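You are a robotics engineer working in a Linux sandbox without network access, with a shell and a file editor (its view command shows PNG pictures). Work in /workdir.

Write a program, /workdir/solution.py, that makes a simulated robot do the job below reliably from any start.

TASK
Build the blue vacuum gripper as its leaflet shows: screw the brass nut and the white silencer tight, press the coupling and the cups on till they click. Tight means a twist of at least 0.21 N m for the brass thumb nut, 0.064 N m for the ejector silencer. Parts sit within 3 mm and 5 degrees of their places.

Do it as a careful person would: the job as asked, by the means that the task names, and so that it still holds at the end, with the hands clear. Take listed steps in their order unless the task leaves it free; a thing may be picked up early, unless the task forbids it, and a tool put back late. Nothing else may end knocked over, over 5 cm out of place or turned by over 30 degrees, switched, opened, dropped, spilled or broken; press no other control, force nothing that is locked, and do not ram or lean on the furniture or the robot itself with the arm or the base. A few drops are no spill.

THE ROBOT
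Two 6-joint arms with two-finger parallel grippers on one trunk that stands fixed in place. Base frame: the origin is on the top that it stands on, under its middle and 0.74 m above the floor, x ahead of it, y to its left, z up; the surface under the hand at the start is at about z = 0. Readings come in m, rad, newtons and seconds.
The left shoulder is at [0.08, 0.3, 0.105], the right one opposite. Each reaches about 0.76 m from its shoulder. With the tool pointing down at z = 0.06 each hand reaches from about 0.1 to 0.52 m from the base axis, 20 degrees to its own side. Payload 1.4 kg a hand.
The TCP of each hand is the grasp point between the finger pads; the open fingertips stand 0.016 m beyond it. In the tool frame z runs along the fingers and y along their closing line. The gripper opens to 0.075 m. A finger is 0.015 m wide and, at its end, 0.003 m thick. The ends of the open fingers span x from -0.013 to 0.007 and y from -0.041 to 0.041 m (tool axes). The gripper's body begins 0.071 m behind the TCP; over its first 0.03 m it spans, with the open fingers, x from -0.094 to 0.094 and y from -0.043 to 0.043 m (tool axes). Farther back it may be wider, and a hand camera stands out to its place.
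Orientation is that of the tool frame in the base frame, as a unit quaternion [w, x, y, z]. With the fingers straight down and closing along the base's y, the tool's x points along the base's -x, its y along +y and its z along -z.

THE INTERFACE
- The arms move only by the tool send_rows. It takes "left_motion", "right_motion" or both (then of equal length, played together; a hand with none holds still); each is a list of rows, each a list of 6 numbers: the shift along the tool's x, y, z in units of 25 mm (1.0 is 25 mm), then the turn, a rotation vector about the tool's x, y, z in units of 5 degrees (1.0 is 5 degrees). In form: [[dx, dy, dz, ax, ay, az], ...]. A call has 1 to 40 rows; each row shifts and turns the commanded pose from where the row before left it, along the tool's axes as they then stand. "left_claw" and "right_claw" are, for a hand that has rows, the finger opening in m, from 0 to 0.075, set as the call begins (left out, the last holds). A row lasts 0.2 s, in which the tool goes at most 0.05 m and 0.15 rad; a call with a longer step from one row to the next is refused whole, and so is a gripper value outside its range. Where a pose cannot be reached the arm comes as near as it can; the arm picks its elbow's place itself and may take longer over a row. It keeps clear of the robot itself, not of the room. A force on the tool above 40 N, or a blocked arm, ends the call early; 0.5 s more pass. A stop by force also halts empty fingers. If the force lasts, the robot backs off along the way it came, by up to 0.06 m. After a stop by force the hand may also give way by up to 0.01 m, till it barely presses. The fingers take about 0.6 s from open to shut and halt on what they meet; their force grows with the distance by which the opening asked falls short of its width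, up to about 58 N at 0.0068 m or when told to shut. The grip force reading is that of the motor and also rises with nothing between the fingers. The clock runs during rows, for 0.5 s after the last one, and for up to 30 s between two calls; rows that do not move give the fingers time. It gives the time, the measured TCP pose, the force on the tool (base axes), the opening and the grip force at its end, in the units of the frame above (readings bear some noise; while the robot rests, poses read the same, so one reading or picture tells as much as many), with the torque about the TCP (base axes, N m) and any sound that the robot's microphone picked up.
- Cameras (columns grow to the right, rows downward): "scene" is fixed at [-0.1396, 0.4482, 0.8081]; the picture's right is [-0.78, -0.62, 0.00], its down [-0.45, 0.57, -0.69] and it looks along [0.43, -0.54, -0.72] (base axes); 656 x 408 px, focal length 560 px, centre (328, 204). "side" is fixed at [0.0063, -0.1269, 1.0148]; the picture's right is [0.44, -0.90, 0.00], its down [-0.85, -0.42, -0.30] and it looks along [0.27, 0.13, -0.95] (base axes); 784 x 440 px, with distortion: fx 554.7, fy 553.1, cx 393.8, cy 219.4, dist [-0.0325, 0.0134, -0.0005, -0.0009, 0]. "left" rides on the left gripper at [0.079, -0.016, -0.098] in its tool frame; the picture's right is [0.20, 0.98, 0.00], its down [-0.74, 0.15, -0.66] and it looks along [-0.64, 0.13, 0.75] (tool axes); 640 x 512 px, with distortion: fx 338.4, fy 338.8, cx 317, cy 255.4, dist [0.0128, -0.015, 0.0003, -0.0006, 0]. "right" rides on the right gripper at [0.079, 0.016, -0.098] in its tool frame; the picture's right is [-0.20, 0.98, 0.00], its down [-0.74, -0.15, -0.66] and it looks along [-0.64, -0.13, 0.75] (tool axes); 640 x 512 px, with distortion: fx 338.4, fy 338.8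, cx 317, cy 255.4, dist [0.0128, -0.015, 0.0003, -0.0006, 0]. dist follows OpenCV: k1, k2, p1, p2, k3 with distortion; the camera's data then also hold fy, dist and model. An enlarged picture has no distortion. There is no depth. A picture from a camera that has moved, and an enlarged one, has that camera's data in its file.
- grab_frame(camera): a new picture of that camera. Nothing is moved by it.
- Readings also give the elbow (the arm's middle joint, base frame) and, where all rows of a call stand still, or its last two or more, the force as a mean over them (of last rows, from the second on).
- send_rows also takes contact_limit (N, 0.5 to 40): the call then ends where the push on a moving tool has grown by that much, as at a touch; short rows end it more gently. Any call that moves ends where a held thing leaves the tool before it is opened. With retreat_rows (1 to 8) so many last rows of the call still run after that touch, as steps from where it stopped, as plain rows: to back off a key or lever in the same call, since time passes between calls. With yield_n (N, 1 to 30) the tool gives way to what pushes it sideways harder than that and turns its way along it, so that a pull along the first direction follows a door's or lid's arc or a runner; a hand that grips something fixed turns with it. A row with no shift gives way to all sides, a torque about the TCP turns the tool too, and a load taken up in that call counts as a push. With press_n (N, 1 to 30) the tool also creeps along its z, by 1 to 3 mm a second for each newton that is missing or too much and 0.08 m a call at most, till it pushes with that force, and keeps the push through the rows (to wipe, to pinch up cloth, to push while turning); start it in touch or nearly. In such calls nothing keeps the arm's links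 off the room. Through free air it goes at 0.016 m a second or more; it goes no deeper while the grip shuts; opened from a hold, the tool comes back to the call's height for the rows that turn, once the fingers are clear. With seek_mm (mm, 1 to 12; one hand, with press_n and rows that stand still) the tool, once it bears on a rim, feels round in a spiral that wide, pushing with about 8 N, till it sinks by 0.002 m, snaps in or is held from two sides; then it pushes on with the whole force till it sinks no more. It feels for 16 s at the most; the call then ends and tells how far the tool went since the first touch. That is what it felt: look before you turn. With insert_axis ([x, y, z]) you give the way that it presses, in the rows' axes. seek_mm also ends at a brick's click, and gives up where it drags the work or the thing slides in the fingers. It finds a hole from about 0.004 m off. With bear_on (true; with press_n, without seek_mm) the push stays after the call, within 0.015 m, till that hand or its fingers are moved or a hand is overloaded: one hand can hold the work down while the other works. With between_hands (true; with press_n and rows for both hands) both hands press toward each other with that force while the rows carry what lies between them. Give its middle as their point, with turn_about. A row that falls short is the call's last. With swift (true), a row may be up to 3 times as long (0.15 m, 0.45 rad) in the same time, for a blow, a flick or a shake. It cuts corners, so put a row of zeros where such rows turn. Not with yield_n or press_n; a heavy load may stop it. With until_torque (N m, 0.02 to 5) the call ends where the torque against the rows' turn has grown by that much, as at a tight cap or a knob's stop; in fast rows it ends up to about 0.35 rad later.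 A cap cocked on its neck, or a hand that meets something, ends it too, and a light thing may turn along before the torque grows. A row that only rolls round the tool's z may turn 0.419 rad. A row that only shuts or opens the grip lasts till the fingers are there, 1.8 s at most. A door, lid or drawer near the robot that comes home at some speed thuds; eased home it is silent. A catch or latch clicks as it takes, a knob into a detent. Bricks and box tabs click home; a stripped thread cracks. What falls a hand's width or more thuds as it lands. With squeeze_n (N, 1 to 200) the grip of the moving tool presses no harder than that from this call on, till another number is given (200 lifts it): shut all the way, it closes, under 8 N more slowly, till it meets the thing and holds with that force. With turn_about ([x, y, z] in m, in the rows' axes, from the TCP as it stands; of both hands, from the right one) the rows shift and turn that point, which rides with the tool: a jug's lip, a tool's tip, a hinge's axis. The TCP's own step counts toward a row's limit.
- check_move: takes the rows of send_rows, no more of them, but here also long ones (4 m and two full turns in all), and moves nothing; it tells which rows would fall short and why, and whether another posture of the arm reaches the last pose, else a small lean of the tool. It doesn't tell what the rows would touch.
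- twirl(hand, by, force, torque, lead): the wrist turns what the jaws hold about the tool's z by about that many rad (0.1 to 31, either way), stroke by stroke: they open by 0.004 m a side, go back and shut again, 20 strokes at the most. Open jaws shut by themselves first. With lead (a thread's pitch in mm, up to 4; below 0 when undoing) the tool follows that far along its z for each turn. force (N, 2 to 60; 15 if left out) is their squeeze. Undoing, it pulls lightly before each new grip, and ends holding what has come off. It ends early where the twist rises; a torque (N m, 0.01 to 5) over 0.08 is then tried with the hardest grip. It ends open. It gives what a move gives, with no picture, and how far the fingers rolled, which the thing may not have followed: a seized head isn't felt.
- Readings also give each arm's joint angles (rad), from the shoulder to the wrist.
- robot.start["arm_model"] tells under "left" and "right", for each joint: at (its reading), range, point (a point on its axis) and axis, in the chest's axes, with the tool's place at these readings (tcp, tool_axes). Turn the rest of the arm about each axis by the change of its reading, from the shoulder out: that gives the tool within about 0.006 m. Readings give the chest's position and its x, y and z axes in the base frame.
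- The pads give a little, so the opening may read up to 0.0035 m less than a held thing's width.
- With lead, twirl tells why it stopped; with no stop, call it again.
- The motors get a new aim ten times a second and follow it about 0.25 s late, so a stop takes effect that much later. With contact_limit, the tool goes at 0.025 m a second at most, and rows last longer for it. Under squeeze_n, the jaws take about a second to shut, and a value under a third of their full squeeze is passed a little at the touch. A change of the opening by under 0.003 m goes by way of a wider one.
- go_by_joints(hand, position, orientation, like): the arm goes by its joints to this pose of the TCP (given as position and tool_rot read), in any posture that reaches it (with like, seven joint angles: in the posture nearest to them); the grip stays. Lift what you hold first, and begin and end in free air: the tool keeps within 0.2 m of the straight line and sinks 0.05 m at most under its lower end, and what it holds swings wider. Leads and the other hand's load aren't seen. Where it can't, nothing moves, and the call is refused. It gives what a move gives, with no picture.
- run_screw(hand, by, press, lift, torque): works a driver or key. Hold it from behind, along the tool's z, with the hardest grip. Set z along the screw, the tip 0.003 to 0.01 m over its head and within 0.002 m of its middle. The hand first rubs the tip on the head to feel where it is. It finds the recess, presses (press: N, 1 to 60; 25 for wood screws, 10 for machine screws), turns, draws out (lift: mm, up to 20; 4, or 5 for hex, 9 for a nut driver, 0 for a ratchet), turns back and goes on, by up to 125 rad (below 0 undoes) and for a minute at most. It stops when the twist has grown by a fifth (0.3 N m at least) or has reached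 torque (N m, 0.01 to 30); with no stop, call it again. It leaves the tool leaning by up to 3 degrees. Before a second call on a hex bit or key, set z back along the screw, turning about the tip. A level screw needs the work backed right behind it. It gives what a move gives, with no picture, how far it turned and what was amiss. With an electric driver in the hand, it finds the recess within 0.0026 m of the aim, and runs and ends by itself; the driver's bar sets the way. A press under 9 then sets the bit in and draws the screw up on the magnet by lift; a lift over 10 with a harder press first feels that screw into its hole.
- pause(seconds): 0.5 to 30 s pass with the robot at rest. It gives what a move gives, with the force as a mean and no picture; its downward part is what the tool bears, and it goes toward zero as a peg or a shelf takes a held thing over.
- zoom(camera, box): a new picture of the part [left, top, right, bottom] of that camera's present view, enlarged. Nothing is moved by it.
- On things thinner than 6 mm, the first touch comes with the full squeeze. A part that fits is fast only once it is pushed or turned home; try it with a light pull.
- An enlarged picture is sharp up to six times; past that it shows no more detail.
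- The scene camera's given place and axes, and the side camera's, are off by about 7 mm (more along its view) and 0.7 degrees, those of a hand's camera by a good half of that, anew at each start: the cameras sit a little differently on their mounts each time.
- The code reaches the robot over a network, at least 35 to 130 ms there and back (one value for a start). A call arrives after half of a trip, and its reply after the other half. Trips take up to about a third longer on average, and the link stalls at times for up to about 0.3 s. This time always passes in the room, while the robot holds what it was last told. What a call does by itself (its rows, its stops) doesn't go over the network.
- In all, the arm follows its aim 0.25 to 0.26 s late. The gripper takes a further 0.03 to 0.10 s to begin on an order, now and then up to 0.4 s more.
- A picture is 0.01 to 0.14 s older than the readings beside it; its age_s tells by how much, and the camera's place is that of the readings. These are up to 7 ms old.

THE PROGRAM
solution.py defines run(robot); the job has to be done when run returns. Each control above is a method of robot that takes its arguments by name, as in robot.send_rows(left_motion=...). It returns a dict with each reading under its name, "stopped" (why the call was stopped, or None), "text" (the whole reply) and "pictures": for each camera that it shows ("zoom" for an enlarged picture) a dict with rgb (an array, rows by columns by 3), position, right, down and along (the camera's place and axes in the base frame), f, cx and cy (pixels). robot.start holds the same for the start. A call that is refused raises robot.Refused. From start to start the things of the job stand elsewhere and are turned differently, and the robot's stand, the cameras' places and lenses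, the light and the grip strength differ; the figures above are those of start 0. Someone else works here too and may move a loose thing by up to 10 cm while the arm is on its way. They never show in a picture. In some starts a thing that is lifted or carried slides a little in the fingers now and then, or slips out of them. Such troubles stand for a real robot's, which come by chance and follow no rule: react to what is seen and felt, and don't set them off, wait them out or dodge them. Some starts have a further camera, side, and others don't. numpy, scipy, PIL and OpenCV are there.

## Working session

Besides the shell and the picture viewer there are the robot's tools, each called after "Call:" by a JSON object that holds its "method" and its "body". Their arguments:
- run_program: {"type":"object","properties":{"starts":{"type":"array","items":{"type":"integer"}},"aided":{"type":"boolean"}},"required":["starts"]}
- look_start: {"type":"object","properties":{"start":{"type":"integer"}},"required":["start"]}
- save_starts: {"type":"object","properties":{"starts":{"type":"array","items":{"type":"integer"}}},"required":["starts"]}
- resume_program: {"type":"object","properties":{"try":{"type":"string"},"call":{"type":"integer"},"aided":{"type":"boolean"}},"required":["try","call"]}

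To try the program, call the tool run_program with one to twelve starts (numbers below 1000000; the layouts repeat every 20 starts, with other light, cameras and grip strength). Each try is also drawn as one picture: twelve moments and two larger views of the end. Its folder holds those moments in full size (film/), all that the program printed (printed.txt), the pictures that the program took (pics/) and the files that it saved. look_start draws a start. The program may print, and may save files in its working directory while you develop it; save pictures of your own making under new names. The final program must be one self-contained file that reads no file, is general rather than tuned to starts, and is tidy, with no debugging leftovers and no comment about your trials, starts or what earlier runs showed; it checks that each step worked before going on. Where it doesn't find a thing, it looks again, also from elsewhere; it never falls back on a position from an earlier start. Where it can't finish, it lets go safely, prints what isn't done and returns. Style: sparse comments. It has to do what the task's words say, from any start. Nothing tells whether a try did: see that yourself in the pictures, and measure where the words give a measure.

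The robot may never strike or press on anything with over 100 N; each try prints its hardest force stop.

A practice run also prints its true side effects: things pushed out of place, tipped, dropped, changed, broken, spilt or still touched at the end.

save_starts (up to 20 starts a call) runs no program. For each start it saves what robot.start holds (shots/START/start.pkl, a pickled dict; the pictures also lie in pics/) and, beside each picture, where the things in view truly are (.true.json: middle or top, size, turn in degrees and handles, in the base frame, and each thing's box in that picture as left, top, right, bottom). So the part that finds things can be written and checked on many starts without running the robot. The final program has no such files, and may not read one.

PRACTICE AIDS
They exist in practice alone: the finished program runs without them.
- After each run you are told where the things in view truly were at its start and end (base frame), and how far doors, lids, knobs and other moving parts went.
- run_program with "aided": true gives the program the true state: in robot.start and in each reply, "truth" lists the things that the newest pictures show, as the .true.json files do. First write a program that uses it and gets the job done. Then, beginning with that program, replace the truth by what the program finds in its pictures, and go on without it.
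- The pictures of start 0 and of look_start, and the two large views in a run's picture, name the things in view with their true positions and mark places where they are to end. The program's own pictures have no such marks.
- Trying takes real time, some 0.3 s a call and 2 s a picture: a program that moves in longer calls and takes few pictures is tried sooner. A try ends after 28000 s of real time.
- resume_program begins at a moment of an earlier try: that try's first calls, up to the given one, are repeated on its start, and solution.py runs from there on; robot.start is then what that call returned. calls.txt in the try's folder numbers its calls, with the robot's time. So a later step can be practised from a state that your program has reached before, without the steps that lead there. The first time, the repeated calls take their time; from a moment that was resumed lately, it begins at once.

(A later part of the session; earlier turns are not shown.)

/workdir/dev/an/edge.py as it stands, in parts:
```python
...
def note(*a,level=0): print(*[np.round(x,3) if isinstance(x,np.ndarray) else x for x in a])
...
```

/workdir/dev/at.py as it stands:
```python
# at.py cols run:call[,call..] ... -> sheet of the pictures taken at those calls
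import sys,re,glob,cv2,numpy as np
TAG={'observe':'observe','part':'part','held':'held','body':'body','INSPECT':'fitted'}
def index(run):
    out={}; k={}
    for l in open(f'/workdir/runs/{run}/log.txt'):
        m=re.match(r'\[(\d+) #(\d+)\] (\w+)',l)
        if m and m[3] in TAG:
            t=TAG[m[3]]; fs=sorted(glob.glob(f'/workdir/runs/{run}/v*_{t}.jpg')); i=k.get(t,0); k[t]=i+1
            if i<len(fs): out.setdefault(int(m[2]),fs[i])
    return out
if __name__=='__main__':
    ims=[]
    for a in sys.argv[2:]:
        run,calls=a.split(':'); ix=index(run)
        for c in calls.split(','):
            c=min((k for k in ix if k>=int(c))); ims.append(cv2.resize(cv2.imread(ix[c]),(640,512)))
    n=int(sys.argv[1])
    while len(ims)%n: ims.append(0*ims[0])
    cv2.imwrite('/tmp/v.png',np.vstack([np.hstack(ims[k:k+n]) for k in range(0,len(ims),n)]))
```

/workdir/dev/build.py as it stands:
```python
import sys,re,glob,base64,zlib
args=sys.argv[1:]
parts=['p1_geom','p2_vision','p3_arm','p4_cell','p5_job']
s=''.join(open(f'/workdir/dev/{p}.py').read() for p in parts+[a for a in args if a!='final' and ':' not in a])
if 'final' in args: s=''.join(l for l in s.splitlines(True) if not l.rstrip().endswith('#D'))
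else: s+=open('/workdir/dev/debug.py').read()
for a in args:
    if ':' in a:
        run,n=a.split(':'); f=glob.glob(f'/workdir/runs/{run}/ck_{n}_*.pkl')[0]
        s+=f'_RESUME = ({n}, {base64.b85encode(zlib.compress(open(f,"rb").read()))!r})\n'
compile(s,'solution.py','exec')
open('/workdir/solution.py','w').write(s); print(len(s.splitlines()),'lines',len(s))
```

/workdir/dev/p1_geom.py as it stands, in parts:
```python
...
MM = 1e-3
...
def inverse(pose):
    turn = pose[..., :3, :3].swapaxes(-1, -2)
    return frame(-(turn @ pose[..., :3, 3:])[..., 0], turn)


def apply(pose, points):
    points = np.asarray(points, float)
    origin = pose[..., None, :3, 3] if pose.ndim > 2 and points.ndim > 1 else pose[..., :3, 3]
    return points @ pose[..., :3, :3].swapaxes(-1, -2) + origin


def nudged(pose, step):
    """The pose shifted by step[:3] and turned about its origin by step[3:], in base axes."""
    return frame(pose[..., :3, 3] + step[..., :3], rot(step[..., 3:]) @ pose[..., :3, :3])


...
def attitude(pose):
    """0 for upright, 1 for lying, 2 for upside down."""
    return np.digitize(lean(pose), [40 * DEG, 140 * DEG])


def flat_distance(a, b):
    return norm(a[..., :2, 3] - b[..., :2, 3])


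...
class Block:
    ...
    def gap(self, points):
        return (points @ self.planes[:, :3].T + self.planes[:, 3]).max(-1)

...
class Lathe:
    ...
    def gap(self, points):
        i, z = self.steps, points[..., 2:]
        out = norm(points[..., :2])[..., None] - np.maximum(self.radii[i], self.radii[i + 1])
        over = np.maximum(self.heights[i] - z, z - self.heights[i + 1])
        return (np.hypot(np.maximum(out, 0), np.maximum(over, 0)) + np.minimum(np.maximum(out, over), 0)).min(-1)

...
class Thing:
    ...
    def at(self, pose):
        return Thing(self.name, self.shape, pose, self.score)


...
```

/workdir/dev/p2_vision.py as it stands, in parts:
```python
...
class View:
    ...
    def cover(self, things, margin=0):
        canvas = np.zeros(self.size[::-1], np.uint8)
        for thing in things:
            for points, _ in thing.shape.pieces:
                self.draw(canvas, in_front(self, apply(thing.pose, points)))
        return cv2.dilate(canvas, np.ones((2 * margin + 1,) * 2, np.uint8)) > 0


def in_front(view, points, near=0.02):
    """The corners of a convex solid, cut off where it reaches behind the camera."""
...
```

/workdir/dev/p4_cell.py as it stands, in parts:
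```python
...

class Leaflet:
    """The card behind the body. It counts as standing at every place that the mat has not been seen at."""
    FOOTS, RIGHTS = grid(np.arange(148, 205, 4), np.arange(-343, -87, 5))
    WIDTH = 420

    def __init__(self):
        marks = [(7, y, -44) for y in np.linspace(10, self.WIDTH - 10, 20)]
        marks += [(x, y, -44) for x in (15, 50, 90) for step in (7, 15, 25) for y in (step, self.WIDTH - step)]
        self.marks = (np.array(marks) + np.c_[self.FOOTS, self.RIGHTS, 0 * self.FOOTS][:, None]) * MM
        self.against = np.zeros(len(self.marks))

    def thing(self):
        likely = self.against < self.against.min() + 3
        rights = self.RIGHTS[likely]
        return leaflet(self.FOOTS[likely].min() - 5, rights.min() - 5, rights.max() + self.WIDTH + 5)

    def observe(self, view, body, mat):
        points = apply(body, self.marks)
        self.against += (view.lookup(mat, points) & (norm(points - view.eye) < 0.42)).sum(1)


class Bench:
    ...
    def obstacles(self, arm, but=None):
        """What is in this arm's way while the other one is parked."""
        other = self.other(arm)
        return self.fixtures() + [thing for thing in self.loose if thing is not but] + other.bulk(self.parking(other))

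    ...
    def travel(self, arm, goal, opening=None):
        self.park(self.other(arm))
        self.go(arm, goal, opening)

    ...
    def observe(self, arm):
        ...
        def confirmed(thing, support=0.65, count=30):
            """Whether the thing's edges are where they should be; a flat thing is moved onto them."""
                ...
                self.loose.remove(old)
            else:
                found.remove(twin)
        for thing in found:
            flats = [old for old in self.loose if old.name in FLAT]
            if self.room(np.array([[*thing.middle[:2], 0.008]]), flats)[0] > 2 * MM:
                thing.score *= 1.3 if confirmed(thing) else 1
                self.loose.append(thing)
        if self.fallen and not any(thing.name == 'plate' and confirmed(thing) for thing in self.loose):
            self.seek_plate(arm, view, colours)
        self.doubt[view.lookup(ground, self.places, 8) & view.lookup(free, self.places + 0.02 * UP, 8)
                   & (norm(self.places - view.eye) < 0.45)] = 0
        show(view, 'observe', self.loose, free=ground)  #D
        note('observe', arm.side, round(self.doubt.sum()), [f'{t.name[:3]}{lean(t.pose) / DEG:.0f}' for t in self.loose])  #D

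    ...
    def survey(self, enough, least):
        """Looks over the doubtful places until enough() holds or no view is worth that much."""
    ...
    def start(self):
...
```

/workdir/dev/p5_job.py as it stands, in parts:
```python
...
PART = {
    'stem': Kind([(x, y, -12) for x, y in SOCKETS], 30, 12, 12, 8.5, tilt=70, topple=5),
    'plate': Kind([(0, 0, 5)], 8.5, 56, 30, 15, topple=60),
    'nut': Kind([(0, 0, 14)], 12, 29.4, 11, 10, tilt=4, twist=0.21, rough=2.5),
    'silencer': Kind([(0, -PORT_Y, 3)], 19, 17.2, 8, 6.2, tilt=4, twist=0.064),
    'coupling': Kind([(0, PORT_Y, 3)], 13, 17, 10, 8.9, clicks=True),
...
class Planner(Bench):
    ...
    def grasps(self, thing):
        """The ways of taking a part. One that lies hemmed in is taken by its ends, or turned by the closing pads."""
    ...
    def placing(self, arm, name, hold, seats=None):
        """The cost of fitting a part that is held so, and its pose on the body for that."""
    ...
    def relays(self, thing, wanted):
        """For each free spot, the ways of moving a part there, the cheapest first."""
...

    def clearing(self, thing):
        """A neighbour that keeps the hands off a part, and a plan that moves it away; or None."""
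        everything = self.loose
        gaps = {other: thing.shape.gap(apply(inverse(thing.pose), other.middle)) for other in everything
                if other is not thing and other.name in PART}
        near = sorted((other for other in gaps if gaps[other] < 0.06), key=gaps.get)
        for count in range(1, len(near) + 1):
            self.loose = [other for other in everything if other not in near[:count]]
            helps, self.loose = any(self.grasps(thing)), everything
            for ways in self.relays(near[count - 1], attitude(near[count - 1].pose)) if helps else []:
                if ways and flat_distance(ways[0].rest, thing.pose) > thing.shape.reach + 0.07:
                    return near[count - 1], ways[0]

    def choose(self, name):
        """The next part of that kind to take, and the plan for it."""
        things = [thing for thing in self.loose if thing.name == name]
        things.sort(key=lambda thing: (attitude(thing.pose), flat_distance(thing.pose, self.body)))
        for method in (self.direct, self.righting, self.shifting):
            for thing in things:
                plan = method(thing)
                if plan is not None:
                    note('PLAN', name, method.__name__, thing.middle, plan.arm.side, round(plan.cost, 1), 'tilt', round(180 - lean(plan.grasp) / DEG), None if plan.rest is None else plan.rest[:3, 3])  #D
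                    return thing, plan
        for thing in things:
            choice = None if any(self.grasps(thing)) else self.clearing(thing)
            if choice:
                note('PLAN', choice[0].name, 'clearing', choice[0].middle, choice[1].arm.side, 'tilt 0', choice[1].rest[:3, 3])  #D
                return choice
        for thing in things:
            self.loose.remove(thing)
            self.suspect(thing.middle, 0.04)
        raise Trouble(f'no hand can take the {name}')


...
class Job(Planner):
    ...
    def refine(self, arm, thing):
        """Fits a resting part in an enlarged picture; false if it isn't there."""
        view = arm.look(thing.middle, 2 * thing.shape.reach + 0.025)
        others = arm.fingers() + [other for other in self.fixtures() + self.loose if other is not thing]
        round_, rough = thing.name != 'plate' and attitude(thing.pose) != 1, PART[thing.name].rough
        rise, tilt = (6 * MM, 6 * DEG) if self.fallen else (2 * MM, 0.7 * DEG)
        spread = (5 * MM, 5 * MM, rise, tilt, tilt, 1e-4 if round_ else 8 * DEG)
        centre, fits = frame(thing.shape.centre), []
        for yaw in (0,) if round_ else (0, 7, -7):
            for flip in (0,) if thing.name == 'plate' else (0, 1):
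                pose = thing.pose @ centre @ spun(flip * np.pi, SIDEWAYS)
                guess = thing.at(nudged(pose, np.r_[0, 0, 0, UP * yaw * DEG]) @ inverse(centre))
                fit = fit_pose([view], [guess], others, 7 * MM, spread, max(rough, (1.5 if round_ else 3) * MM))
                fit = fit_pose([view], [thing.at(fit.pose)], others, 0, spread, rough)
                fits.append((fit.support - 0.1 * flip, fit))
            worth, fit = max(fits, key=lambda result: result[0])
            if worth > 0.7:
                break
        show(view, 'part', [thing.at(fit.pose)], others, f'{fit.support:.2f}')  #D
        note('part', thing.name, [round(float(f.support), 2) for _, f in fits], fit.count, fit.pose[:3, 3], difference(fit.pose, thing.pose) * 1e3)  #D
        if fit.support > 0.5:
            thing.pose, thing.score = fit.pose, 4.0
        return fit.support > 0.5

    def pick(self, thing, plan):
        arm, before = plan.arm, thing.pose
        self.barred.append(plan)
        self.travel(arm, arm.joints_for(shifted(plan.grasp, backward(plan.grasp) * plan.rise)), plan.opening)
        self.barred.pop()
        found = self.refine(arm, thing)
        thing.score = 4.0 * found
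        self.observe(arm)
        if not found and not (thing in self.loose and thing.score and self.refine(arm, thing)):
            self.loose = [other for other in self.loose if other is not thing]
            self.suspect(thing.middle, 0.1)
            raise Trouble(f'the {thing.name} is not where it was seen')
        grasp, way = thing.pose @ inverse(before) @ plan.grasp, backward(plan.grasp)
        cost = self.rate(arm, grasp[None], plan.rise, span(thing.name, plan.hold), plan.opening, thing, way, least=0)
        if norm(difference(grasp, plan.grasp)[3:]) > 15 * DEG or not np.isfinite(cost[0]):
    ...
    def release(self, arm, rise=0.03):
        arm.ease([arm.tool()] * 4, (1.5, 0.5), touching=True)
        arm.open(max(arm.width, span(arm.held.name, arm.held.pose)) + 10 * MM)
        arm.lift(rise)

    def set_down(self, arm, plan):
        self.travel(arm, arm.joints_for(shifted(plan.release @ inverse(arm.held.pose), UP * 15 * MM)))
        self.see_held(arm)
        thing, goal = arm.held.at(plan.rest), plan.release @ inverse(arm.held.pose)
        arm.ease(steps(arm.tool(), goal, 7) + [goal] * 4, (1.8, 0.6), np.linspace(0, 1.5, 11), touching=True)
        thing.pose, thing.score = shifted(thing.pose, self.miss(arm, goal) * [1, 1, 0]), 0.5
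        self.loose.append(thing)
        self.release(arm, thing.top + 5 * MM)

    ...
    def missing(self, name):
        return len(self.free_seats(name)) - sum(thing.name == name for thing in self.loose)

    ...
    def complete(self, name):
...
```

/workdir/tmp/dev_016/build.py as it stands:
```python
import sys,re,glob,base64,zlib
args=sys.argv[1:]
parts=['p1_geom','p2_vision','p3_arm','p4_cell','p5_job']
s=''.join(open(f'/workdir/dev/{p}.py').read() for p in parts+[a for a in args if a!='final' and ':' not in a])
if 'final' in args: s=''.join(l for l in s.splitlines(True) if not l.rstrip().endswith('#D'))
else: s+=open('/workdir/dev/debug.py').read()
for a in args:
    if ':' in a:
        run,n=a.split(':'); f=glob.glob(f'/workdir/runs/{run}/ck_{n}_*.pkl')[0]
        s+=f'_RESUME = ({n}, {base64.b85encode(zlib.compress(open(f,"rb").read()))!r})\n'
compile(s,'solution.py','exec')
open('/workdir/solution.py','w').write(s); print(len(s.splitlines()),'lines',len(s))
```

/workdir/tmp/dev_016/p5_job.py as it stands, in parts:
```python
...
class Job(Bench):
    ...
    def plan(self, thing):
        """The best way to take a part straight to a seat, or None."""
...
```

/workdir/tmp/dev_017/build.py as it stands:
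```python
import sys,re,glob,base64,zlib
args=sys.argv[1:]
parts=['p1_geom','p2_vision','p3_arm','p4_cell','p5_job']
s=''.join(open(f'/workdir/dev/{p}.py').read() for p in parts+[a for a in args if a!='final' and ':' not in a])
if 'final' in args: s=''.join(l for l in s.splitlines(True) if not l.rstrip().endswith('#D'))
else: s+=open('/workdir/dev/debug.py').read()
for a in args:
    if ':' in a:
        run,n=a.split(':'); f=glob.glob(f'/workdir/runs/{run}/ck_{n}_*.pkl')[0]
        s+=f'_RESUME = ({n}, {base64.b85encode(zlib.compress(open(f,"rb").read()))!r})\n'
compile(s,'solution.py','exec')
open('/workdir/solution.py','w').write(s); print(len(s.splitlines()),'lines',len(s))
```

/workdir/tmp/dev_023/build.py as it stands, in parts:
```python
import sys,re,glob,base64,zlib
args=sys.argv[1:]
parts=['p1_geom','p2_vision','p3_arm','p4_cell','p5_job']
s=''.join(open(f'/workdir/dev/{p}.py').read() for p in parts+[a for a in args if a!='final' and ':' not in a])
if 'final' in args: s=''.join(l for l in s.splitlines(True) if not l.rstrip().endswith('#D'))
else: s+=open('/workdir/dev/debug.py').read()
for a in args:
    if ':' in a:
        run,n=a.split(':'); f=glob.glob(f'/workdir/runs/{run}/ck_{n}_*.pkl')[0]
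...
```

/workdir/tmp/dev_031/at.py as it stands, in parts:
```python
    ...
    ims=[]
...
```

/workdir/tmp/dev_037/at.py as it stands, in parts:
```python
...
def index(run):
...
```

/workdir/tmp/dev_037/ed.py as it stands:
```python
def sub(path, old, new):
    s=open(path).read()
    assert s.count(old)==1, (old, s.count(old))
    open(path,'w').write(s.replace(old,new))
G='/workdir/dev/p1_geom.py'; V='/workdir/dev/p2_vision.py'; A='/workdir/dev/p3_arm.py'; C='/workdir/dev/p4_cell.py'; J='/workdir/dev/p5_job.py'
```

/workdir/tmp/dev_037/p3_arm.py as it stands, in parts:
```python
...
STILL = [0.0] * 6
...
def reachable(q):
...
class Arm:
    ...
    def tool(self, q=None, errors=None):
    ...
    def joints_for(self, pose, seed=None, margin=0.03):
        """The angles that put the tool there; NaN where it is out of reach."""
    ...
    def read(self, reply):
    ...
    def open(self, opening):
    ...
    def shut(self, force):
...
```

```bash
cd /workdir && python - <<'E'
exec(open('/workdir/dev/ed.py').read())
sub(C,'''        if self.fallen and not any(thing.name == 'plate' and confirmed(thing) for thing in self.loose):
''','''        if self.fallen and not any(old.score >= SURE or confirmed(old) for old in self.loose if old.name == 'plate'):
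''')
sub(C,'''class Leaflet:
''','''SURE = 4.0  # the score of a part that has been fitted in an enlarged picture


class Leaflet:
''')
sub(J,"thing.pose, thing.score = fit.pose, 4.0","thing.pose, thing.score = fit.pose, SURE")
sub(J,"thing.score = 4.0 * found","thing.score = SURE * found")
sub(J,"self.release(arm, thing.top + 5 * MM)","self.release(arm, thing.at(plan.release).top + 5 * MM)")
s=open(J).read()
i,k=s.index('    def clearing'),s.index('    def choose')
s=s[:i]+'''    def blocker(self, thing):
        """A loose neighbour that has to go before the hands can get at a part, or None."""
        everything = self.loose
        gaps = {other: thing.shape.gap(apply(inverse(thing.pose), other.middle)) for other in everything
                if other is not thing and other.name in PART}
        try:
            for other in [None] + sorted((other for other in gaps if gaps[other] < 0.06), key=gaps.get):
                self.loose = [kept for kept in self.loose if kept is not other]
                if any(self.grasps(thing)):
                    return other
        finally:
            self.loose = everything

'''+s[k:]
i,k=s.index('        for thing in things:\n            choice ='),s.index('        for thing in things:\n            self.loose.remove(thing)')
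s=s[:i]+'''        for thing in things:
            other = self.blocker(thing)
            for ways in self.relays(other, attitude(other.pose)) if other else []:
                if ways and flat_distance(ways[0].rest, thing.pose) > thing.shape.reach + 0.07:
                    note('PLAN', other.name, 'clearing', other.middle, ways[0].arm.side, 'tilt 0', ways[0].rest[:3, 3])  #D
                    return other, ways[0]
'''+s[k:]
open(J,'w').write(s)
E
cat > dev/x7.py <<'E'


_fit = Job.fit
_drop = dict(n=0, rng=None)
def fit(self, arm):
    if arm.held.name != 'plate' or _drop['n'] >= 4:
        return _fit(self, arm)
    if _drop['rng'] is None:
        _drop['rng'] = np.random.default_rng(int(abs(arm.robot.start['right_position'][0]) * 1e5 + abs(arm.robot.start['left_position'][1]) * 1e7))
    rng = _drop['rng']
    _drop['n'] += 1
    cost, seat = self.placing(arm, 'plate', arm.held.pose)
    for _ in range(50):
        pose = nudged(self.body @ seat, np.r_[rng.uniform(-0.03, 0.06), rng.uniform(-0.145, -0.05 if _drop['n'] < 4 else 0), 0.04 + rng.uniform(0, 0.02), 0, 0, rng.uniform(-1.2, 1.2)])
        q = arm.joints_for(pose @ inverse(arm.held.pose))
        if reachable(q) and arm.gaps(q, self.obstacles(arm), arm.width, arm.held) > 5 * MM:
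            break
    self.travel(arm, q)
    note('DROP', arm.held.name, apply(arm.tool(), arm.held.middle), 'body', self.body[:3, 3])
    arm.robot.send_rows(**{arm.side + '_motion': [STILL] * 3, arm.side + '_claw': min(arm.width + 0.005, 0.075)})
    arm.shut(28)
    self.setbacks, self.barred = 0, []
    raise Again()
Job.fit = fit
class Again(Exception): pass
def build(self):
    self.start()
    self.survey(lambda: all(self.missing(name) <= 0 for name in PART), 2.0)
    self.complete('stem')
    while True:
        try:
            return self.complete('plate')
        except Again:
            pass
        finally:
            print('drops', _drop['n'], end=' ')
Job.build = build
E
python dev/build.py x7
```

```text
2214 lines 113499
```

Call:
{"method": "run_program", "body": {"starts": [340,341,342,344,345,346,347,352]}}

```text
start 340: the program ran to its end; ended at 685 s after 299 calls; force stops 0; side effects: none; picture: runs/038_start340/film.png
truly, at the start (base frame, m): cup stem middle [0.329, 0.22, 0.024], turned -32.0 degrees; cup stem middle [0.233, 0.092, 0.024], turned 35.0 degrees; cup stem middle [0.248, 0.187, 0.024], turned -68.0 degrees; cup stem middle [0.238, 0.01, 0.024], turned 177.0 degrees; clamp plate middle [0.411, -0.278, 0.005], turned -31.0 degrees; brass thumb nut middle [0.128, 0.021, 0.008], turned 23.0 degrees; ejector silencer middle [0.252, -0.095, 0.015], turned -82.0 degrees; hose coupling middle [0.294, -0.238, 0.012], turned 178.0 degrees; suction cup middle [0.437, -0.023, 0.012], turned 27.0 degrees; suction cup middle [0.463, -0.087, 0.012], turned 170.0 degrees; suction cup middle [0.154, -0.104, 0.012], turned 117.0 degrees; suction cup middle [0.466, -0.143, 0.012], turned -65.0 degrees;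 blue pump head middle [0.36, 0.32, 0.013], turned -90.0 degrees; inlet filter middle [0.465, 0.33, 0.02], turned -90.0 degrees; valve plate middle [0.36, 0.408, 0.005], turned -90.0 degrees; pump diaphragm middle [0.468, 0.405, 0.007], turned -90.0 degrees
truly, at the end (base frame, m): cup stem middle [0.356, -0.099, 0.056], turned -47.0 degrees; cup stem middle [0.323, -0.01, 0.056], turned -71.0 degrees; cup stem middle [0.357, -0.01, 0.056], turned 22.0 degrees; cup stem middle [0.323, -0.1, 0.056], turned 147.0 degrees; clamp plate middle [0.364, -0.105, 0.072], turned 66.0 degrees; brass thumb nut middle [0.128, 0.021, 0.008], turned 23.0 degrees; ejector silencer middle [0.252, -0.095, 0.015], turned -82.0 degrees; hose coupling middle [0.285, -0.273, 0.008], turned 169.0 degrees; suction cup middle [0.437, -0.023, 0.012], turned 27.0 degrees; suction cup middle [0.463, -0.087, 0.012], turned 170.0 degrees; suction cup middle [0.154, -0.104, 0.012], turned 117.0 degrees; suction cup middle [0.466, -0.143, 0.012], turned -65.0 degrees; green lens middle [0.17, -0.455, 0.028], turned -90.0 degrees; red bulb middle [0.08, -0.455, 0.014], turned -90.0 degrees; black thumb nut middle [0.235, 0.465, 0.008], turned -90.0 degrees; terminal housing middle [0.11, -0.545, 0.026], turned -90.0 degrees
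drops 1 drops 2 drops 3 drops 3 Stopped: the plate was not found.
Not fitted: 1 x plate, 1 x nut, 1 x silencer, 1 x coupling, 4 x cup.

start 341: the program ran to its end; ended at 334 s after 161 calls; force stops 0; side effects: none; picture: runs/038_start341/film.png
truly, at the start (base frame, m): cup stem middle [0.205, -0.112, 0.024], turned 174.0 degrees; cup stem middle [0.436, -0.037, 0.024], turned -81.0 degrees; cup stem middle [0.208, -0.061, 0.024], turned 56.0 degrees; cup stem middle [0.257, -0.055, 0.024], turned 90.0 degrees; clamp plate middle [0.379, -0.27, 0.005], turned 1.0 degrees; brass thumb nut middle [0.339, -0.192, 0.008], turned -87.0 degrees; ejector silencer middle [0.127, 0.049, 0.015], turned 127.0 degrees; hose coupling middle [0.449, 0.016, 0.012], turned -44.0 degrees; suction cup middle [0.199, 0.045, 0.012], turned -56.0 degrees; suction cup middle [0.315, 0.243, 0.012], turned 94.0 degrees; suction cup middle [0.346, -0.342, 0.012], turned -74.0 degrees; suction cup middle [0.307, 0.076, 0.012], turned -100.0 degrees; blue pump head middle [0.36, 0.32, 0.013], turned -90.0 degrees; inlet filter middle [0.465, 0.33, 0.02], turned -90.0 degrees; valve plate middle [0.36, 0.408, 0.005], turned -90.0 degrees; pump diaphragm middle [0.468, 0.405, 0.007], turned -90.0 degrees
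truly, at the end (base frame, m): cup stem middle [0.357, -0.01, 0.056], turned -141.0 degrees; cup stem middle [0.357, -0.1, 0.056], turned 175.0 degrees; cup stem middle [0.323, -0.01, 0.056], turned 99.0 degrees; cup stem middle [0.323, -0.1, 0.056], turned 74.0 degrees; clamp plate middle [0.34, -0.188, 0.02], turned 180.0 degrees; brass thumb nut middle [0.338, -0.19, 0.008], turned -81.0 degrees; ejector silencer middle [0.127, 0.049, 0.015], turned 127.0 degrees; hose coupling middle [0.449, 0.016, 0.012], turned -44.0 degrees; suction cup middle [0.199, 0.045, 0.012], turned -56.0 degrees; suction cup middle [0.315, 0.243, 0.012], turned 94.0 degrees; suction cup middle [0.346, -0.342, 0.012], turned -74.0 degrees; suction cup middle [0.307, 0.076, 0.012], turned -100.0 degrees; green lens middle [0.17, -0.455, 0.028], turned -90.0 degrees; red bulb middle [0.08, -0.455, 0.014], turned -90.0 degrees; black thumb nut middle [0.235, 0.465, 0.008], turned -90.0 degrees; terminal housing middle [0.11, -0.545, 0.026], turned -90.0 degrees
drops 1 drops 1 Stopped: no hand can take the plate.
Not fitted: 1 x plate, 1 x nut, 1 x silencer, 1 x coupling, 4 x cup.

start 342: the program ran to its end; ended at 893 s after 419 calls; force stops 1, the hardest at 40 N; side effects: none; picture: runs/038_start342/film.png
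truly, at the start (base frame, m): cup stem middle [0.255, 0.024, 0.024], turned 11.0 degrees; cup stem middle [0.419, -0.21, 0.024], turned 85.0 degrees; cup stem middle [0.165, 0.063, 0.024], turned -93.0 degrees; cup stem middle [0.228, 0.067, 0.024], turned -43.0 degrees; clamp plate middle [0.344, -0.261, 0.005], turned 72.0 degrees; brass thumb nut middle [0.147, -0.196, 0.008], turned 41.0 degrees; ejector silencer middle [0.125, -0.014, 0.015], turned 90.0 degrees; hose coupling middle [0.472, -0.247, 0.012], turned -95.0 degrees; suction cup middle [0.298, 0.178, 0.012], turned 39.0 degrees; suction cup middle [0.454, -0.12, 0.012], turned -171.0 degrees; suction cup middle [0.235, -0.077, 0.012], turned -151.0 degrees; suction cup middle [0.54, -0.258, 0.012], turned -173.0 degrees; blue pump head middle [0.36, 0.32, 0.013], turned -90.0 degrees; inlet filter middle [0.465, 0.33, 0.02], turned -90.0 degrees; valve plate middle [0.36, 0.408, 0.005], turned -90.0 degrees; pump diaphragm middle [0.468, 0.405, 0.007], turned -90.0 degrees
truly, at the end (base frame, m): cup stem middle [0.323, -0.1, 0.056], turned -11.0 degrees; cup stem middle [0.323, -0.01, 0.056], turned -170.0 degrees; cup stem middle [0.357, -0.01, 0.056], turned 11.0 degrees; cup stem middle [0.357, -0.1, 0.056], turned -79.0 degrees; clamp plate middle [0.34, -0.054, 0.054], turned -91.0 degrees; brass thumb nut middle [0.147, -0.196, 0.008], turned 41.0 degrees; ejector silencer middle [0.125, -0.014, 0.015], turned 90.0 degrees; hose coupling middle [0.472, -0.247, 0.012], turned -95.0 degrees; suction cup middle [0.298, 0.178, 0.012], turned 39.0 degrees; suction cup middle [0.473, -0.116, 0.012], turned 115.0 degrees; suction cup middle [0.23, -0.073, 0.012], turned -151.0 degrees;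 suction cup middle [0.54, -0.258, 0.012], turned -173.0 degrees; green lens middle [0.17, -0.455, 0.028], turned -90.0 degrees; red bulb middle [0.08, -0.455, 0.014], turned -90.0 degrees; terminal housing middle [0.11, -0.545, 0.026], turned -90.0 degrees; top cover middle [0.21, -0.555, 0.008], turned -90.0 degrees
drops 1 drops 3 drops 4 drops 4 Not fitted: 1 x nut, 1 x silencer, 1 x coupling, 4 x cup.

start 344: the program ran to its end; ended at 503 s after 222 calls; force stops 0; side effects: none; picture: runs/038_start344/film.png
truly, at the start (base frame, m): cup stem middle [0.463, 0.123, 0.024], turned 160.0 degrees; cup stem middle [0.27, 0.088, 0.024], turned 68.0 degrees; cup stem middle [0.18, -0.216, 0.024], turned -136.0 degrees; cup stem middle [0.48, -0.063, 0.024], turned -135.0 degrees; clamp plate middle [0.332, -0.426, 0.005], turned -45.0 degrees; brass thumb nut middle [0.16, -0.133, 0.008], turned 108.0 degrees; ejector silencer middle [0.312, -0.022, 0.015], turned 55.0 degrees; hose coupling middle [0.441, -0.038, 0.012], turned 92.0 degrees; suction cup middle [0.222, -0.154, 0.012], turned -169.0 degrees; suction cup middle [0.437, -0.305, 0.012], turned -57.0 degrees; suction cup middle [0.454, -0.21, 0.012], turned -137.0 degrees; suction cup middle [0.186, -0.025, 0.012], turned -95.0 degrees; valve plate middle [0.36, 0.308, 0.005], turned -90.0 degrees; inlet filter middle [0.465, 0.23, 0.02], turned -90.0 degrees; pump diaphragm middle [0.468, 0.305, 0.007], turned -90.0 degrees; blue pump head middle [0.36, 0.22, 0.013], turned -90.0 degrees
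truly, at the end (base frame, m): cup stem middle [0.323, -0.2, 0.056], turned 116.0 degrees; cup stem middle [0.357, -0.11, 0.056], turned -51.0 degrees; cup stem middle [0.323, -0.11, 0.056], turned -79.0 degrees; cup stem middle [0.357, -0.2, 0.056], turned -179.0 degrees; clamp plate middle [0.274, -0.158, 0.011], turned -93.0 degrees; brass thumb nut middle [0.16, -0.133, 0.008], turned 108.0 degrees; ejector silencer middle [0.312, -0.022, 0.015], turned 55.0 degrees; hose coupling middle [0.441, -0.038, 0.012], turned 92.0 degrees; suction cup middle [0.222, -0.154, 0.012], turned -169.0 degrees; suction cup middle [0.474, -0.31, 0.012], turned 24.0 degrees; suction cup middle [0.468, -0.19, 0.012], turned -58.0 degrees; suction cup middle [0.186, -0.025, 0.012], turned -95.0 degrees; link pipe middle [0.235, 0.475, 0.013], turned -90.0 degrees; black thumb nut middle [0.235, 0.365, 0.008], turned -90.0 degrees; green lens middle [0.17, -0.555, 0.028], turned -90.0 degrees; black thumb nut middle [0.235, 0.308, 0.008], turned -90.0 degrees
drops 2 drops 3 drops 4 drops 4 Stopped: no hand can take the plate.
Not fitted: 1 x plate, 1 x nut, 1 x silencer, 1 x coupling, 4 x cup.

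start 345: the program ran to its end; ended at 609 s after 304 calls; force stops 0; side effects: none; picture: runs/038_start345/film.png
truly, at the start (base frame, m): cup stem middle [0.297, 0.108, 0.024], turned -174.0 degrees; cup stem middle [0.308, -0.211, 0.024], turned 110.0 degrees; cup stem middle [0.19, -0.048, 0.024], turned -176.0 degrees; cup stem middle [0.387, 0.223, 0.024], turned -35.0 degrees; clamp plate middle [0.461, -0.349, 0.005], turned -94.0 degrees; brass thumb nut middle [0.223, -0.263, 0.008], turned 86.0 degrees; ejector silencer middle [0.153, -0.069, 0.015], turned 112.0 degrees; hose coupling middle [0.314, -0.263, 0.012], turned -174.0 degrees; suction cup middle [0.234, -0.003, 0.012], turned 101.0 degrees; suction cup middle [0.466, -0.019, 0.012], turned 9.0 degrees; suction cup middle [0.372, -0.208, 0.012], turned 5.0 degrees; suction cup middle [0.129, -0.167, 0.012], turned 71.0 degrees; blue pump head middle [0.36, 0.32, 0.013], turned -90.0 degrees; inlet filter middle [0.465, 0.33, 0.02], turned -90.0 degrees; valve plate middle [0.36, 0.408, 0.005], turned -90.0 degrees; pump diaphragm middle [0.468, 0.405, 0.007], turned -90.0 degrees
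truly, at the end (base frame, m): cup stem middle [0.323, -0.01, 0.056], turned -143.0 degrees; cup stem middle [0.357, -0.1, 0.056], turned 169.0 degrees; cup stem middle [0.323, -0.1, 0.056], turned -169.0 degrees; cup stem middle [0.357, -0.01, 0.056], turned 11.0 degrees; clamp plate middle [0.34, -0.056, 0.054], turned -90.0 degrees; brass thumb nut middle [0.223, -0.263, 0.008], turned 86.0 degrees; ejector silencer middle [0.153, -0.069, 0.015], turned 112.0 degrees; hose coupling middle [0.317, -0.281, 0.012], turned 170.0 degrees; suction cup middle [0.234, -0.003, 0.012], turned 101.0 degrees; suction cup middle [0.466, -0.019, 0.012], turned 9.0 degrees; suction cup middle [0.483, -0.387, 0.012], turned -47.0 degrees; suction cup middle [0.129, -0.167, 0.012], turned 71.0 degrees; green lens middle [0.17, -0.455, 0.028], turned -90.0 degrees; black thumb nut middle [0.235, 0.408, 0.008], turned -90.0 degrees; red bulb middle [0.08, -0.455, 0.014], turned -90.0 degrees; black thumb nut middle [0.235, 0.465, 0.008], turned -90.0 degrees
drops 1 drops 2 drops 3 drops 4 drops 4 Not fitted: 1 x nut, 1 x silencer, 1 x coupling, 4 x cup.

start 346: the program ran to its end; ended at 716 s after 311 calls; force stops 0; side effects: none; picture: runs/038_start346/film.png
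truly, at the start (base frame, m): cup stem middle [0.18, -0.017, 0.024], turned -132.0 degrees; cup stem middle [0.209, 0.11, 0.024], turned 84.0 degrees; cup stem middle [0.292, 0.16, 0.024], turned -66.0 degrees; cup stem middle [0.182, -0.09, 0.024], turned -40.0 degrees; clamp plate middle [0.236, -0.344, 0.005], turned 150.0 degrees; brass thumb nut middle [0.078, -0.167, 0.008], turned 103.0 degrees; ejector silencer middle [0.201, -0.205, 0.015], turned 33.0 degrees; hose coupling middle [0.41, -0.096, 0.012], turned 16.0 degrees; suction cup middle [0.407, 0.05, 0.012], turned -54.0 degrees; suction cup middle [0.192, -0.142, 0.012], turned 161.0 degrees; suction cup middle [0.123, -0.044, 0.012], turned -127.0 degrees; suction cup middle [0.386, -0.336, 0.012], turned -172.0 degrees; inlet filter middle [0.415, 0.28, 0.02], turned -90.0 degrees; pump diaphragm middle [0.418, 0.355, 0.007], turned -90.0 degrees; blue pump head middle [0.31, 0.27, 0.013], turned -90.0 degrees; valve plate middle [0.31, 0.358, 0.005], turned -90.0 degrees
truly, at the end (base frame, m): cup stem middle [0.273, -0.15, 0.056], turned -162.0 degrees; cup stem middle [0.307, -0.15, 0.056], turned 130.0 degrees; cup stem middle [0.307, -0.06, 0.056], turned 10.0 degrees; cup stem middle [0.273, -0.06, 0.056], turned -55.0 degrees; clamp plate middle [0.308, -0.25, 0.029], turned 101.0 degrees; brass thumb nut middle [0.078, -0.167, 0.008], turned 103.0 degrees; ejector silencer middle [0.172, -0.214, 0.015], turned 54.0 degrees; hose coupling middle [0.41, -0.096, 0.012], turned 16.0 degrees; suction cup middle [0.407, 0.05, 0.012], turned -54.0 degrees; suction cup middle [0.192, -0.142, 0.012], turned 161.0 degrees; suction cup middle [0.123, -0.044, 0.012], turned -127.0 degrees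; suction cup middle [0.386, -0.336, 0.012], turned -172.0 degrees; black thumb nut middle [0.185, 0.415, 0.008], turned -90.0 degrees; green lens middle [0.12, -0.505, 0.028], turned -90.0 degrees; link pipe middle [0.185, 0.525, 0.013], turned -90.0 degrees; pump drive middle [0.29, 0.525, 0.05], turned -90.0 degrees
drops 1 drops 2 drops 3 drops 3 Stopped: the plate was not found.
Not fitted: 1 x plate, 1 x nut, 1 x silencer, 1 x coupling, 4 x cup.

start 347: the program ran to its end; ended at 336 s after 213 calls; force stops 0; side effects: none; picture: runs/038_start347/film.png
truly, at the start (base frame, m): cup stem middle [0.379, -0.074, 0.024], turned 148.0 degrees; cup stem middle [0.203, -0.317, 0.024], turned 23.0 degrees; cup stem middle [0.193, -0.059, 0.024], turned 158.0 degrees; cup stem middle [0.158, -0.213, 0.024], turned 168.0 degrees; clamp plate middle [0.365, -0.329, 0.005], turned -30.0 degrees; brass thumb nut middle [0.246, 0.018, 0.008], turned 108.0 degrees; ejector silencer middle [0.273, -0.349, 0.015], turned 31.0 degrees; hose coupling middle [0.197, -0.182, 0.012], turned -33.0 degrees; suction cup middle [0.205, -0.122, 0.012], turned 88.0 degrees; suction cup middle [0.113, -0.1, 0.012], turned 44.0 degrees; suction cup middle [0.045, -0.116, 0.012], turned 134.0 degrees; suction cup middle [0.303, -0.467, 0.012], turned 100.0 degrees; pump diaphragm middle [0.418, 0.305, 0.007], turned -90.0 degrees; inlet filter middle [0.415, 0.23, 0.02], turned -90.0 degrees; valve plate middle [0.31, 0.308, 0.005], turned -90.0 degrees; blue pump head middle [0.31, 0.22, 0.013], turned -90.0 degrees
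truly, at the end (base frame, m): cup stem middle [0.273, -0.2, 0.056], turned 103.0 degrees; cup stem middle [0.307, -0.2, 0.056], turned 85.0 degrees; cup stem middle [0.273, -0.11, 0.056], turned 144.0 degrees; cup stem middle [0.307, -0.11, 0.056], turned -147.0 degrees; clamp plate middle [0.291, -0.154, 0.054], turned 90.0 degrees; brass thumb nut middle [0.246, 0.018, 0.008], turned 108.0 degrees; ejector silencer middle [0.11, -0.384, 0.009], turned 23.0 degrees; hose coupling middle [0.197, -0.182, 0.012], turned -33.0 degrees; suction cup middle [0.205, -0.122, 0.012], turned 88.0 degrees; suction cup middle [0.113, -0.1, 0.012], turned 44.0 degrees; suction cup middle [0.045, -0.116, 0.012], turned 134.0 degrees; suction cup middle [0.303, -0.467, 0.012], turned 100.0 degrees; link pipe middle [0.185, 0.475, 0.013], turned -90.0 degrees; black thumb nut middle [0.185, 0.365, 0.008], turned -90.0 degrees; pump drive middle [0.29, 0.475, 0.05], turned -90.0 degrees; green lens middle [0.12, -0.555, 0.028], turned -90.0 degrees
drops 1 drops 2 drops 3 drops 4 drops 4 Not fitted: 1 x nut, 1 x silencer, 1 x coupling, 4 x cup.

start 352: the program ran to its end; ended at 710 s after 344 calls; force stops 0; side effects: none; picture: runs/038_start352/film.png
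truly, at the start (base frame, m): cup stem middle [0.373, -0.016, 0.024], turned 98.0 degrees; cup stem middle [0.412, 0.17, 0.024], turned -172.0 degrees; cup stem middle [0.305, -0.19, 0.024], turned -108.0 degrees; cup stem middle [0.179, 0.192, 0.024], turned -154.0 degrees; clamp plate middle [0.294, -0.286, 0.005], turned -95.0 degrees; brass thumb nut middle [0.129, -0.143, 0.008], turned -22.0 degrees; ejector silencer middle [0.11, -0.23, 0.015], turned 153.0 degrees; hose coupling middle [0.165, 0.009, 0.012], turned 138.0 degrees; suction cup middle [0.224, 0.121, 0.012], turned -16.0 degrees; suction cup middle [0.158, -0.083, 0.012], turned -129.0 degrees; suction cup middle [0.359, -0.273, 0.012], turned 75.0 degrees; suction cup middle [0.374, -0.124, 0.012], turned 179.0 degrees; inlet filter middle [0.415, 0.33, 0.02], turned -90.0 degrees; blue pump head middle [0.31, 0.32, 0.013], turned -90.0 degrees; pump diaphragm middle [0.418, 0.405, 0.007], turned -90.0 degrees; valve plate middle [0.31, 0.408, 0.005], turned -90.0 degrees
truly, at the end (base frame, m): cup stem middle [0.273, -0.1, 0.056], turned 23.0 degrees; cup stem middle [0.273, -0.01, 0.056], turned -64.0 degrees; cup stem middle [0.307, -0.1, 0.056], turned -56.0 degrees; cup stem middle [0.307, -0.01, 0.056], turned -94.0 degrees; clamp plate middle [0.289, -0.055, 0.054], turned -90.0 degrees; brass thumb nut middle [0.129, -0.143, 0.008], turned -22.0 degrees; ejector silencer middle [0.11, -0.23, 0.015], turned 153.0 degrees; hose coupling middle [0.165, 0.009, 0.012], turned 138.0 degrees; suction cup middle [0.224, 0.121, 0.012], turned -16.0 degrees; suction cup middle [0.158, -0.083, 0.012], turned -129.0 degrees; suction cup middle [0.359, -0.273, 0.012], turned 75.0 degrees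; suction cup middle [0.191, -0.05, 0.012], turned -169.0 degrees; green lens middle [0.12, -0.455, 0.028], turned -90.0 degrees; black thumb nut middle [0.185, 0.465, 0.008], turned -90.0 degrees; black thumb nut middle [0.185, 0.408, 0.008], turned -90.0 degrees; top cover middle [0.16, -0.555, 0.008], turned -90.0 degrees
drops 1 drops 2 drops 3 drops 4 drops 4 Not fitted: 1 x nut, 1 x silencer, 1 x coupling, 4 x cup.
```

```bash
cd /workdir && for s in runs/038_*; do echo "== $s"; awk '/DROP plate/{f=1} f' $s/log.txt | grep -E "DROP plate|PLAN |askew (0\.[6-9]|1)|TROUBLE" | sed -E 's/\[[0-9]+ #([0-9]+)\]/\1/; s/ +/ /g; s/body.*//; s/TROUBLE/T/; s/the commanded.*//; s/\.[0-9]?( |\])/\1/g; s/ None//' | cut -c1-90 | tr '\n' ';'; echo; done
```

```text
== runs/038_start340
129 DROP plate [ 330 -193 102]mm ;136 askew 0 10 [ 325 -202 25 ]mm 26;136 PLAN plate direct [ 325 -204 29 ]mm right 12 tilt 20;147 DROP plate [ 352 -187 95]mm ;152 PLAN plate direct [ 350 -211 4]mm right 5 tilt 0;163 DROP plate [ 361 -104 101]mm ;173 PLAN plate direct [ 480 -178 4]mm right 15 tilt 10;178 T the plate is not where it was seen;218 T the plate was not found;259 T the plate was not found;287 askew 0.61 34 [ 347 -196 23]mm 47;298 T the plate was not found;
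== runs/038_start341
126 DROP plate [ 338 -184 109]mm ;133 askew 0.99 14 [ 339 -197 14]mm 0;133 PLAN plate direct [ 339 -197 19]mm right 10 tilt 31;140 T the right arm was stopped: stopped in row 1 (right hand): the held thing left the to;140 PLAN plate direct [ 339 -196 19]mm right 11 tilt 31;145 T the plate needs another grip;145 T no hand can take the plate;148 askew 0.96 12 [ 339 -187 15 ]mm 0;148 T no hand can take the plate;150 askew 0.95 14 [ 338 -188 14]mm 1;150 T no hand can take the plate;152 askew 0.97 14 [ 338 -187 15]mm 0;152 T no hand can take the plate;156 askew 0.86 13 [ 337 -188 15 ]mm 1;156 T no hand can take the plate;158 askew 0.97 14 [ 338 -187 15]mm 0;158 T no hand can take the plate;160 askew 0.99 14 [ 338 -187 14]mm 0;160 T no hand can take the plate;
== runs/038_start342
137 DROP plate [ 352 -126 100]mm ;144 PLAN plate direct [ 390 -205 4]mm right 6 tilt 10;149 T the plate is not where it was seen;152 PLAN plate direct [ 390 -203 4]mm right 6 tilt 10;154 T the right arm was stopped: stopped in row 3 (right hand): the force on the tool pass;154 PLAN plate direct [ 390 -203 4]mm right 9 tilt 30;159 T the plate is not where it was seen;162 PLAN plate direct [ 373 -213 3]mm right 6 tilt 0;174 T the right arm was stopped: stopped in row 14 (right hand): the held thing left the t;177 askew 0.96 13 [ 409 -140 6]mm 11;177 PLAN cup clearing [ 453 -120 12 ]mm right tilt 0 [184 -23 0 ]mm;182 T the cup is not where it was seen;182 PLAN plate direct [ 410 -140 10]mm right 15 tilt 15;195 DROP plate [ 325 -106 95]mm ;238 PLAN plate shifting [ 275 -151 4]mm left 22 tilt 38 [186 56 0 ]mm;242 T the plate is not where it was seen;246 PLAN plate direct [ 280 -112 4]mm right 16 tilt 10;250 T the plate is not where it was seen;253 askew 0.87 10 [ 266 -133 24]mm 58;253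 PLAN plate righting [ 264 -136 27]mm left 22 tilt 51 [167 77 0 ]mm;271 PLAN plate direct [168 76 4]mm right 7 tilt 10;277 T the plate is not where it was seen;280 askew 0 12 [184 83 4]mm 0;280 PLAN plate direct [184 83 9 ]mm right 5 tilt 0;291 DROP plate [ 395 -138 107]mm ;298 PLAN plate direct [ 430 -116 4]mm right 8 tilt 10;302 T the plate is not where it was seen;311 askew 0.97 33 [ 418 -142 26]mm 23;311 PLAN plate direct [ 420 -142 30]mm right 11 tilt 10;371 T the plate would not go into its place;378 PLAN plate direct [189 79 4]mm right 6 tilt 0;389 T the right arm was stopped: stopped in row 4 (right hand): the held thing left the to;392 askew 0.85 13 [191 84 3]mm 1;392 PLAN plate direct [191 84 8]mm right 6 tilt 1;
== runs/038_start344
149 DROP plate [ 376 -261 107]mm ;156 PLAN plate direct [ 397 -320 4]mm right 7 tilt 10;167 DROP plate [ 398 -212 96]mm ;174 askew 0.99 13 [ 419 -205 6]mm 10;174 PLAN plate direct [ 419 -205 10]mm right 16 tilt 14;178 T the plate needs another grip;178 PLAN plate direct [ 419 -204 10]mm right 11 tilt 11;190 DROP plate [ 314 -174 114]mm ;197 askew 0.75 34 [ 272 -162 9]mm 13;197 T no hand can take the plate;200 askew 0.85 12 [ 273 -159 10]mm 13;200 T no hand can take the plate;203 askew 0.84 12 [ 273 -162 7]mm 14;203 T no hand can take the plate;205 T no hand can take the plate;213 askew 0.93 10 [ 275 -161 6 ]mm 17;213 T no hand can take the plate;215 askew 0.86 14 [ 273 -161 8]mm 13;215 T no hand can take the plate;217 askew 0.88 12 [ 274 -160 8]mm 13;217 T no hand can take the plate;219 askew 0.79 34 [ 274 -160 8]mm 13;219 T no hand can take the plate;221 askew 0.86 12 [ 274 -161 8]mm 13;221 T no hand can take the plate;
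== runs/038_start345
143 DROP plate [ 356 -172 108]mm ;150 PLAN plate direct [ 340 -236 5]mm right 5 tilt 0;161 DROP plate [ 383 -142 116]mm ;172 PLAN plate direct [ 420 -126 4]mm right 6 tilt 0;176 T the plate is not where it was seen;179 PLAN plate direct [ 419 -133 4]mm right 6 tilt 0;183 T the plate is not where it was seen;188 PLAN plate direct [ 419 -126 4]mm right 7 tilt 0;192 T the plate is not where it was seen;192 PLAN plate direct [ 413 -157 4]mm right 7 tilt 10;197 T the plate is not where it was seen;200 askew 0.65 34 [ 432 -146 8]mm 4;200 PLAN plate direct [ 432 -146 13 ]mm right 8 tilt 11;210 T the fingers missed the plate;213 askew 0.85 14 [ 436 -128 7]mm 6;213 PLAN plate direct [ 437 -128 11]mm right 7 tilt 4;225 DROP plate [ 374 -162 108]mm ;232 PLAN plate direct [ 425 -157 4]mm right 6 tilt 0;237 T the plate is not where it was seen;240 PLAN plate direct [ 427 -143 4]mm right 6 tilt 0;244 T the plate is not where it was seen;244 PLAN plate direct [ 403 -176 4]mm right 7 tilt 0;249 askew 0.99 34 [ 434 -174 0]mm 0;249 T the plate is not where it was seen;249 PLAN plate direct [ 434 -174 5]mm right 7 tilt 0;261 DROP plate [330 -85 114]mm ;268 PLAN plate direct [243 -45 4]mm left 17 tilt 10;273 T the plate is not where it was seen;273 PLAN plate direct [ 245 -107 4]mm right 6 tilt 10;279 askew 0.99 34 [251 -81 24]mm 23;279 T the plate is not where it was seen;279 PLAN plate direct [249 -81 28]mm right 11 tilt 3;
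== runs/038_start346
133 DROP plate [ 271 -246 107]mm ;138 askew 0.79 34 [ 285 -282 3]mm 0;138 PLAN plate direct [ 285 -282 8]mm right 4 tilt 0;150 DROP plate [ 272 -214 98]mm ;155 PLAN plate direct [ 267 -246 4]mm right 5 tilt 0;159 T the plate is not where it was seen;162 askew 0.85 14 [ 236 -249 2]mm 1;162 PLAN plate direct [ 236 -250 7]mm right 5 tilt 1;173 DROP plate [ 299 -222 108]mm ;180 PLAN plate direct [ 310 -240 4]mm right 5 tilt 0;184 T the plate is not where it was seen;189 PLAN plate direct [ 352 -234 4]mm right 13 tilt 10;193 T the plate is not where it was seen;231 T the plate was not found;271 T no hand can take the plate;310 T the plate was not found;
== runs/038_start347
127 DROP plate [ 350 -220 108]mm ;134 askew 0.95 13 [ 378 -203 6]mm 11;134 PLAN plate direct [ 379 -203 10]mm right 7 tilt 22;145 DROP plate [ 292 -298 100]mm ;152 askew 0.98 12 [ 299 -332 2]mm 1;152 PLAN plate direct [ 299 -332 7]mm right 4 tilt 1;164 DROP plate [ 345 -259 113]mm ;171 askew 0.97 13 [ 365 -257 7]mm 10;171 PLAN plate direct [ 365 -257 11]mm right 7 tilt 10;183 DROP plate [ 285 -257 111]mm ;190 PLAN plate direct [ 275 -300 5]mm right 19 tilt 10;
== runs/038_start352
146 DROP plate [ 288 -158 102]mm ;153 PLAN plate direct [ 300 -200 4]mm right 11 tilt 30;157 T the plate is not where it was seen;160 PLAN plate direct [ 291 -213 4 ]mm right 7 tilt 20;171 DROP plate [ 345 -106 95]mm ;186 askew 0.93 11 [394 -81 15]mm 33;186 PLAN plate direct [395 -79 19 ]mm left 12 tilt 38;196 T the left arm was stopped: stopped in row 3 (left hand): the held thing left the tool;200 PLAN plate direct [395 -89 4]mm left 14 tilt 20;205 T the plate is not where it was seen;215 askew 1 11 [386 -84 13]mm 28;215 PLAN plate direct [387 -83 17]mm left 9 tilt 34;224 T the fingers missed the plate;227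 askew 0.99 11 [386 -90 13]mm 28;227 PLAN plate direct [387 -88 17]mm left 9 tilt 34;236 T the left arm was stopped: stopped in row 3 (left hand): the held thing left the tool;243 askew 0 14 [385 -91 6]mm 5;243 PLAN plate direct [385 -91 10]mm right 8 tilt 6;247 T the plate needs another grip;247 PLAN plate direct [386 -88 9]mm right 14 tilt 8;260 T the fingers missed the plate;263 askew 0.94 14 [385 -91 4]mm 5;263 PLAN plate direct [386 -91 9 ]mm right 11 tilt 7;278 DROP plate [ 303 -120 108]mm ;285 PLAN cup clearing [ 427 -155 11]mm right tilt 0 [183 -60 8]mm;303 PLAN plate direct [ 365 -151 4]mm right 15 tilt 0;314 DROP plate [ 333 -156 106 ]mm ;321 askew 0.83 12 [ 352 -163 7]mm 6;321 PLAN plate direct [ 352 -163 12]mm right 9 tilt 6;
```

```bash
cd /workdir && python dev/at.py 4 038_start346:180,184,189,193 038_start345:172,176,232,237 038_start340:170,173,181,287 038_start342:144,149 038_start341:148 038_start344:200 && python -c "
import cv2; a=cv2.imread('/tmp/v.png'); cv2.imwrite('/tmp/v.png',cv2.resize(a,None,fx=.78,fy=.78,interpolation=3))"
```

```text
(no output)
```

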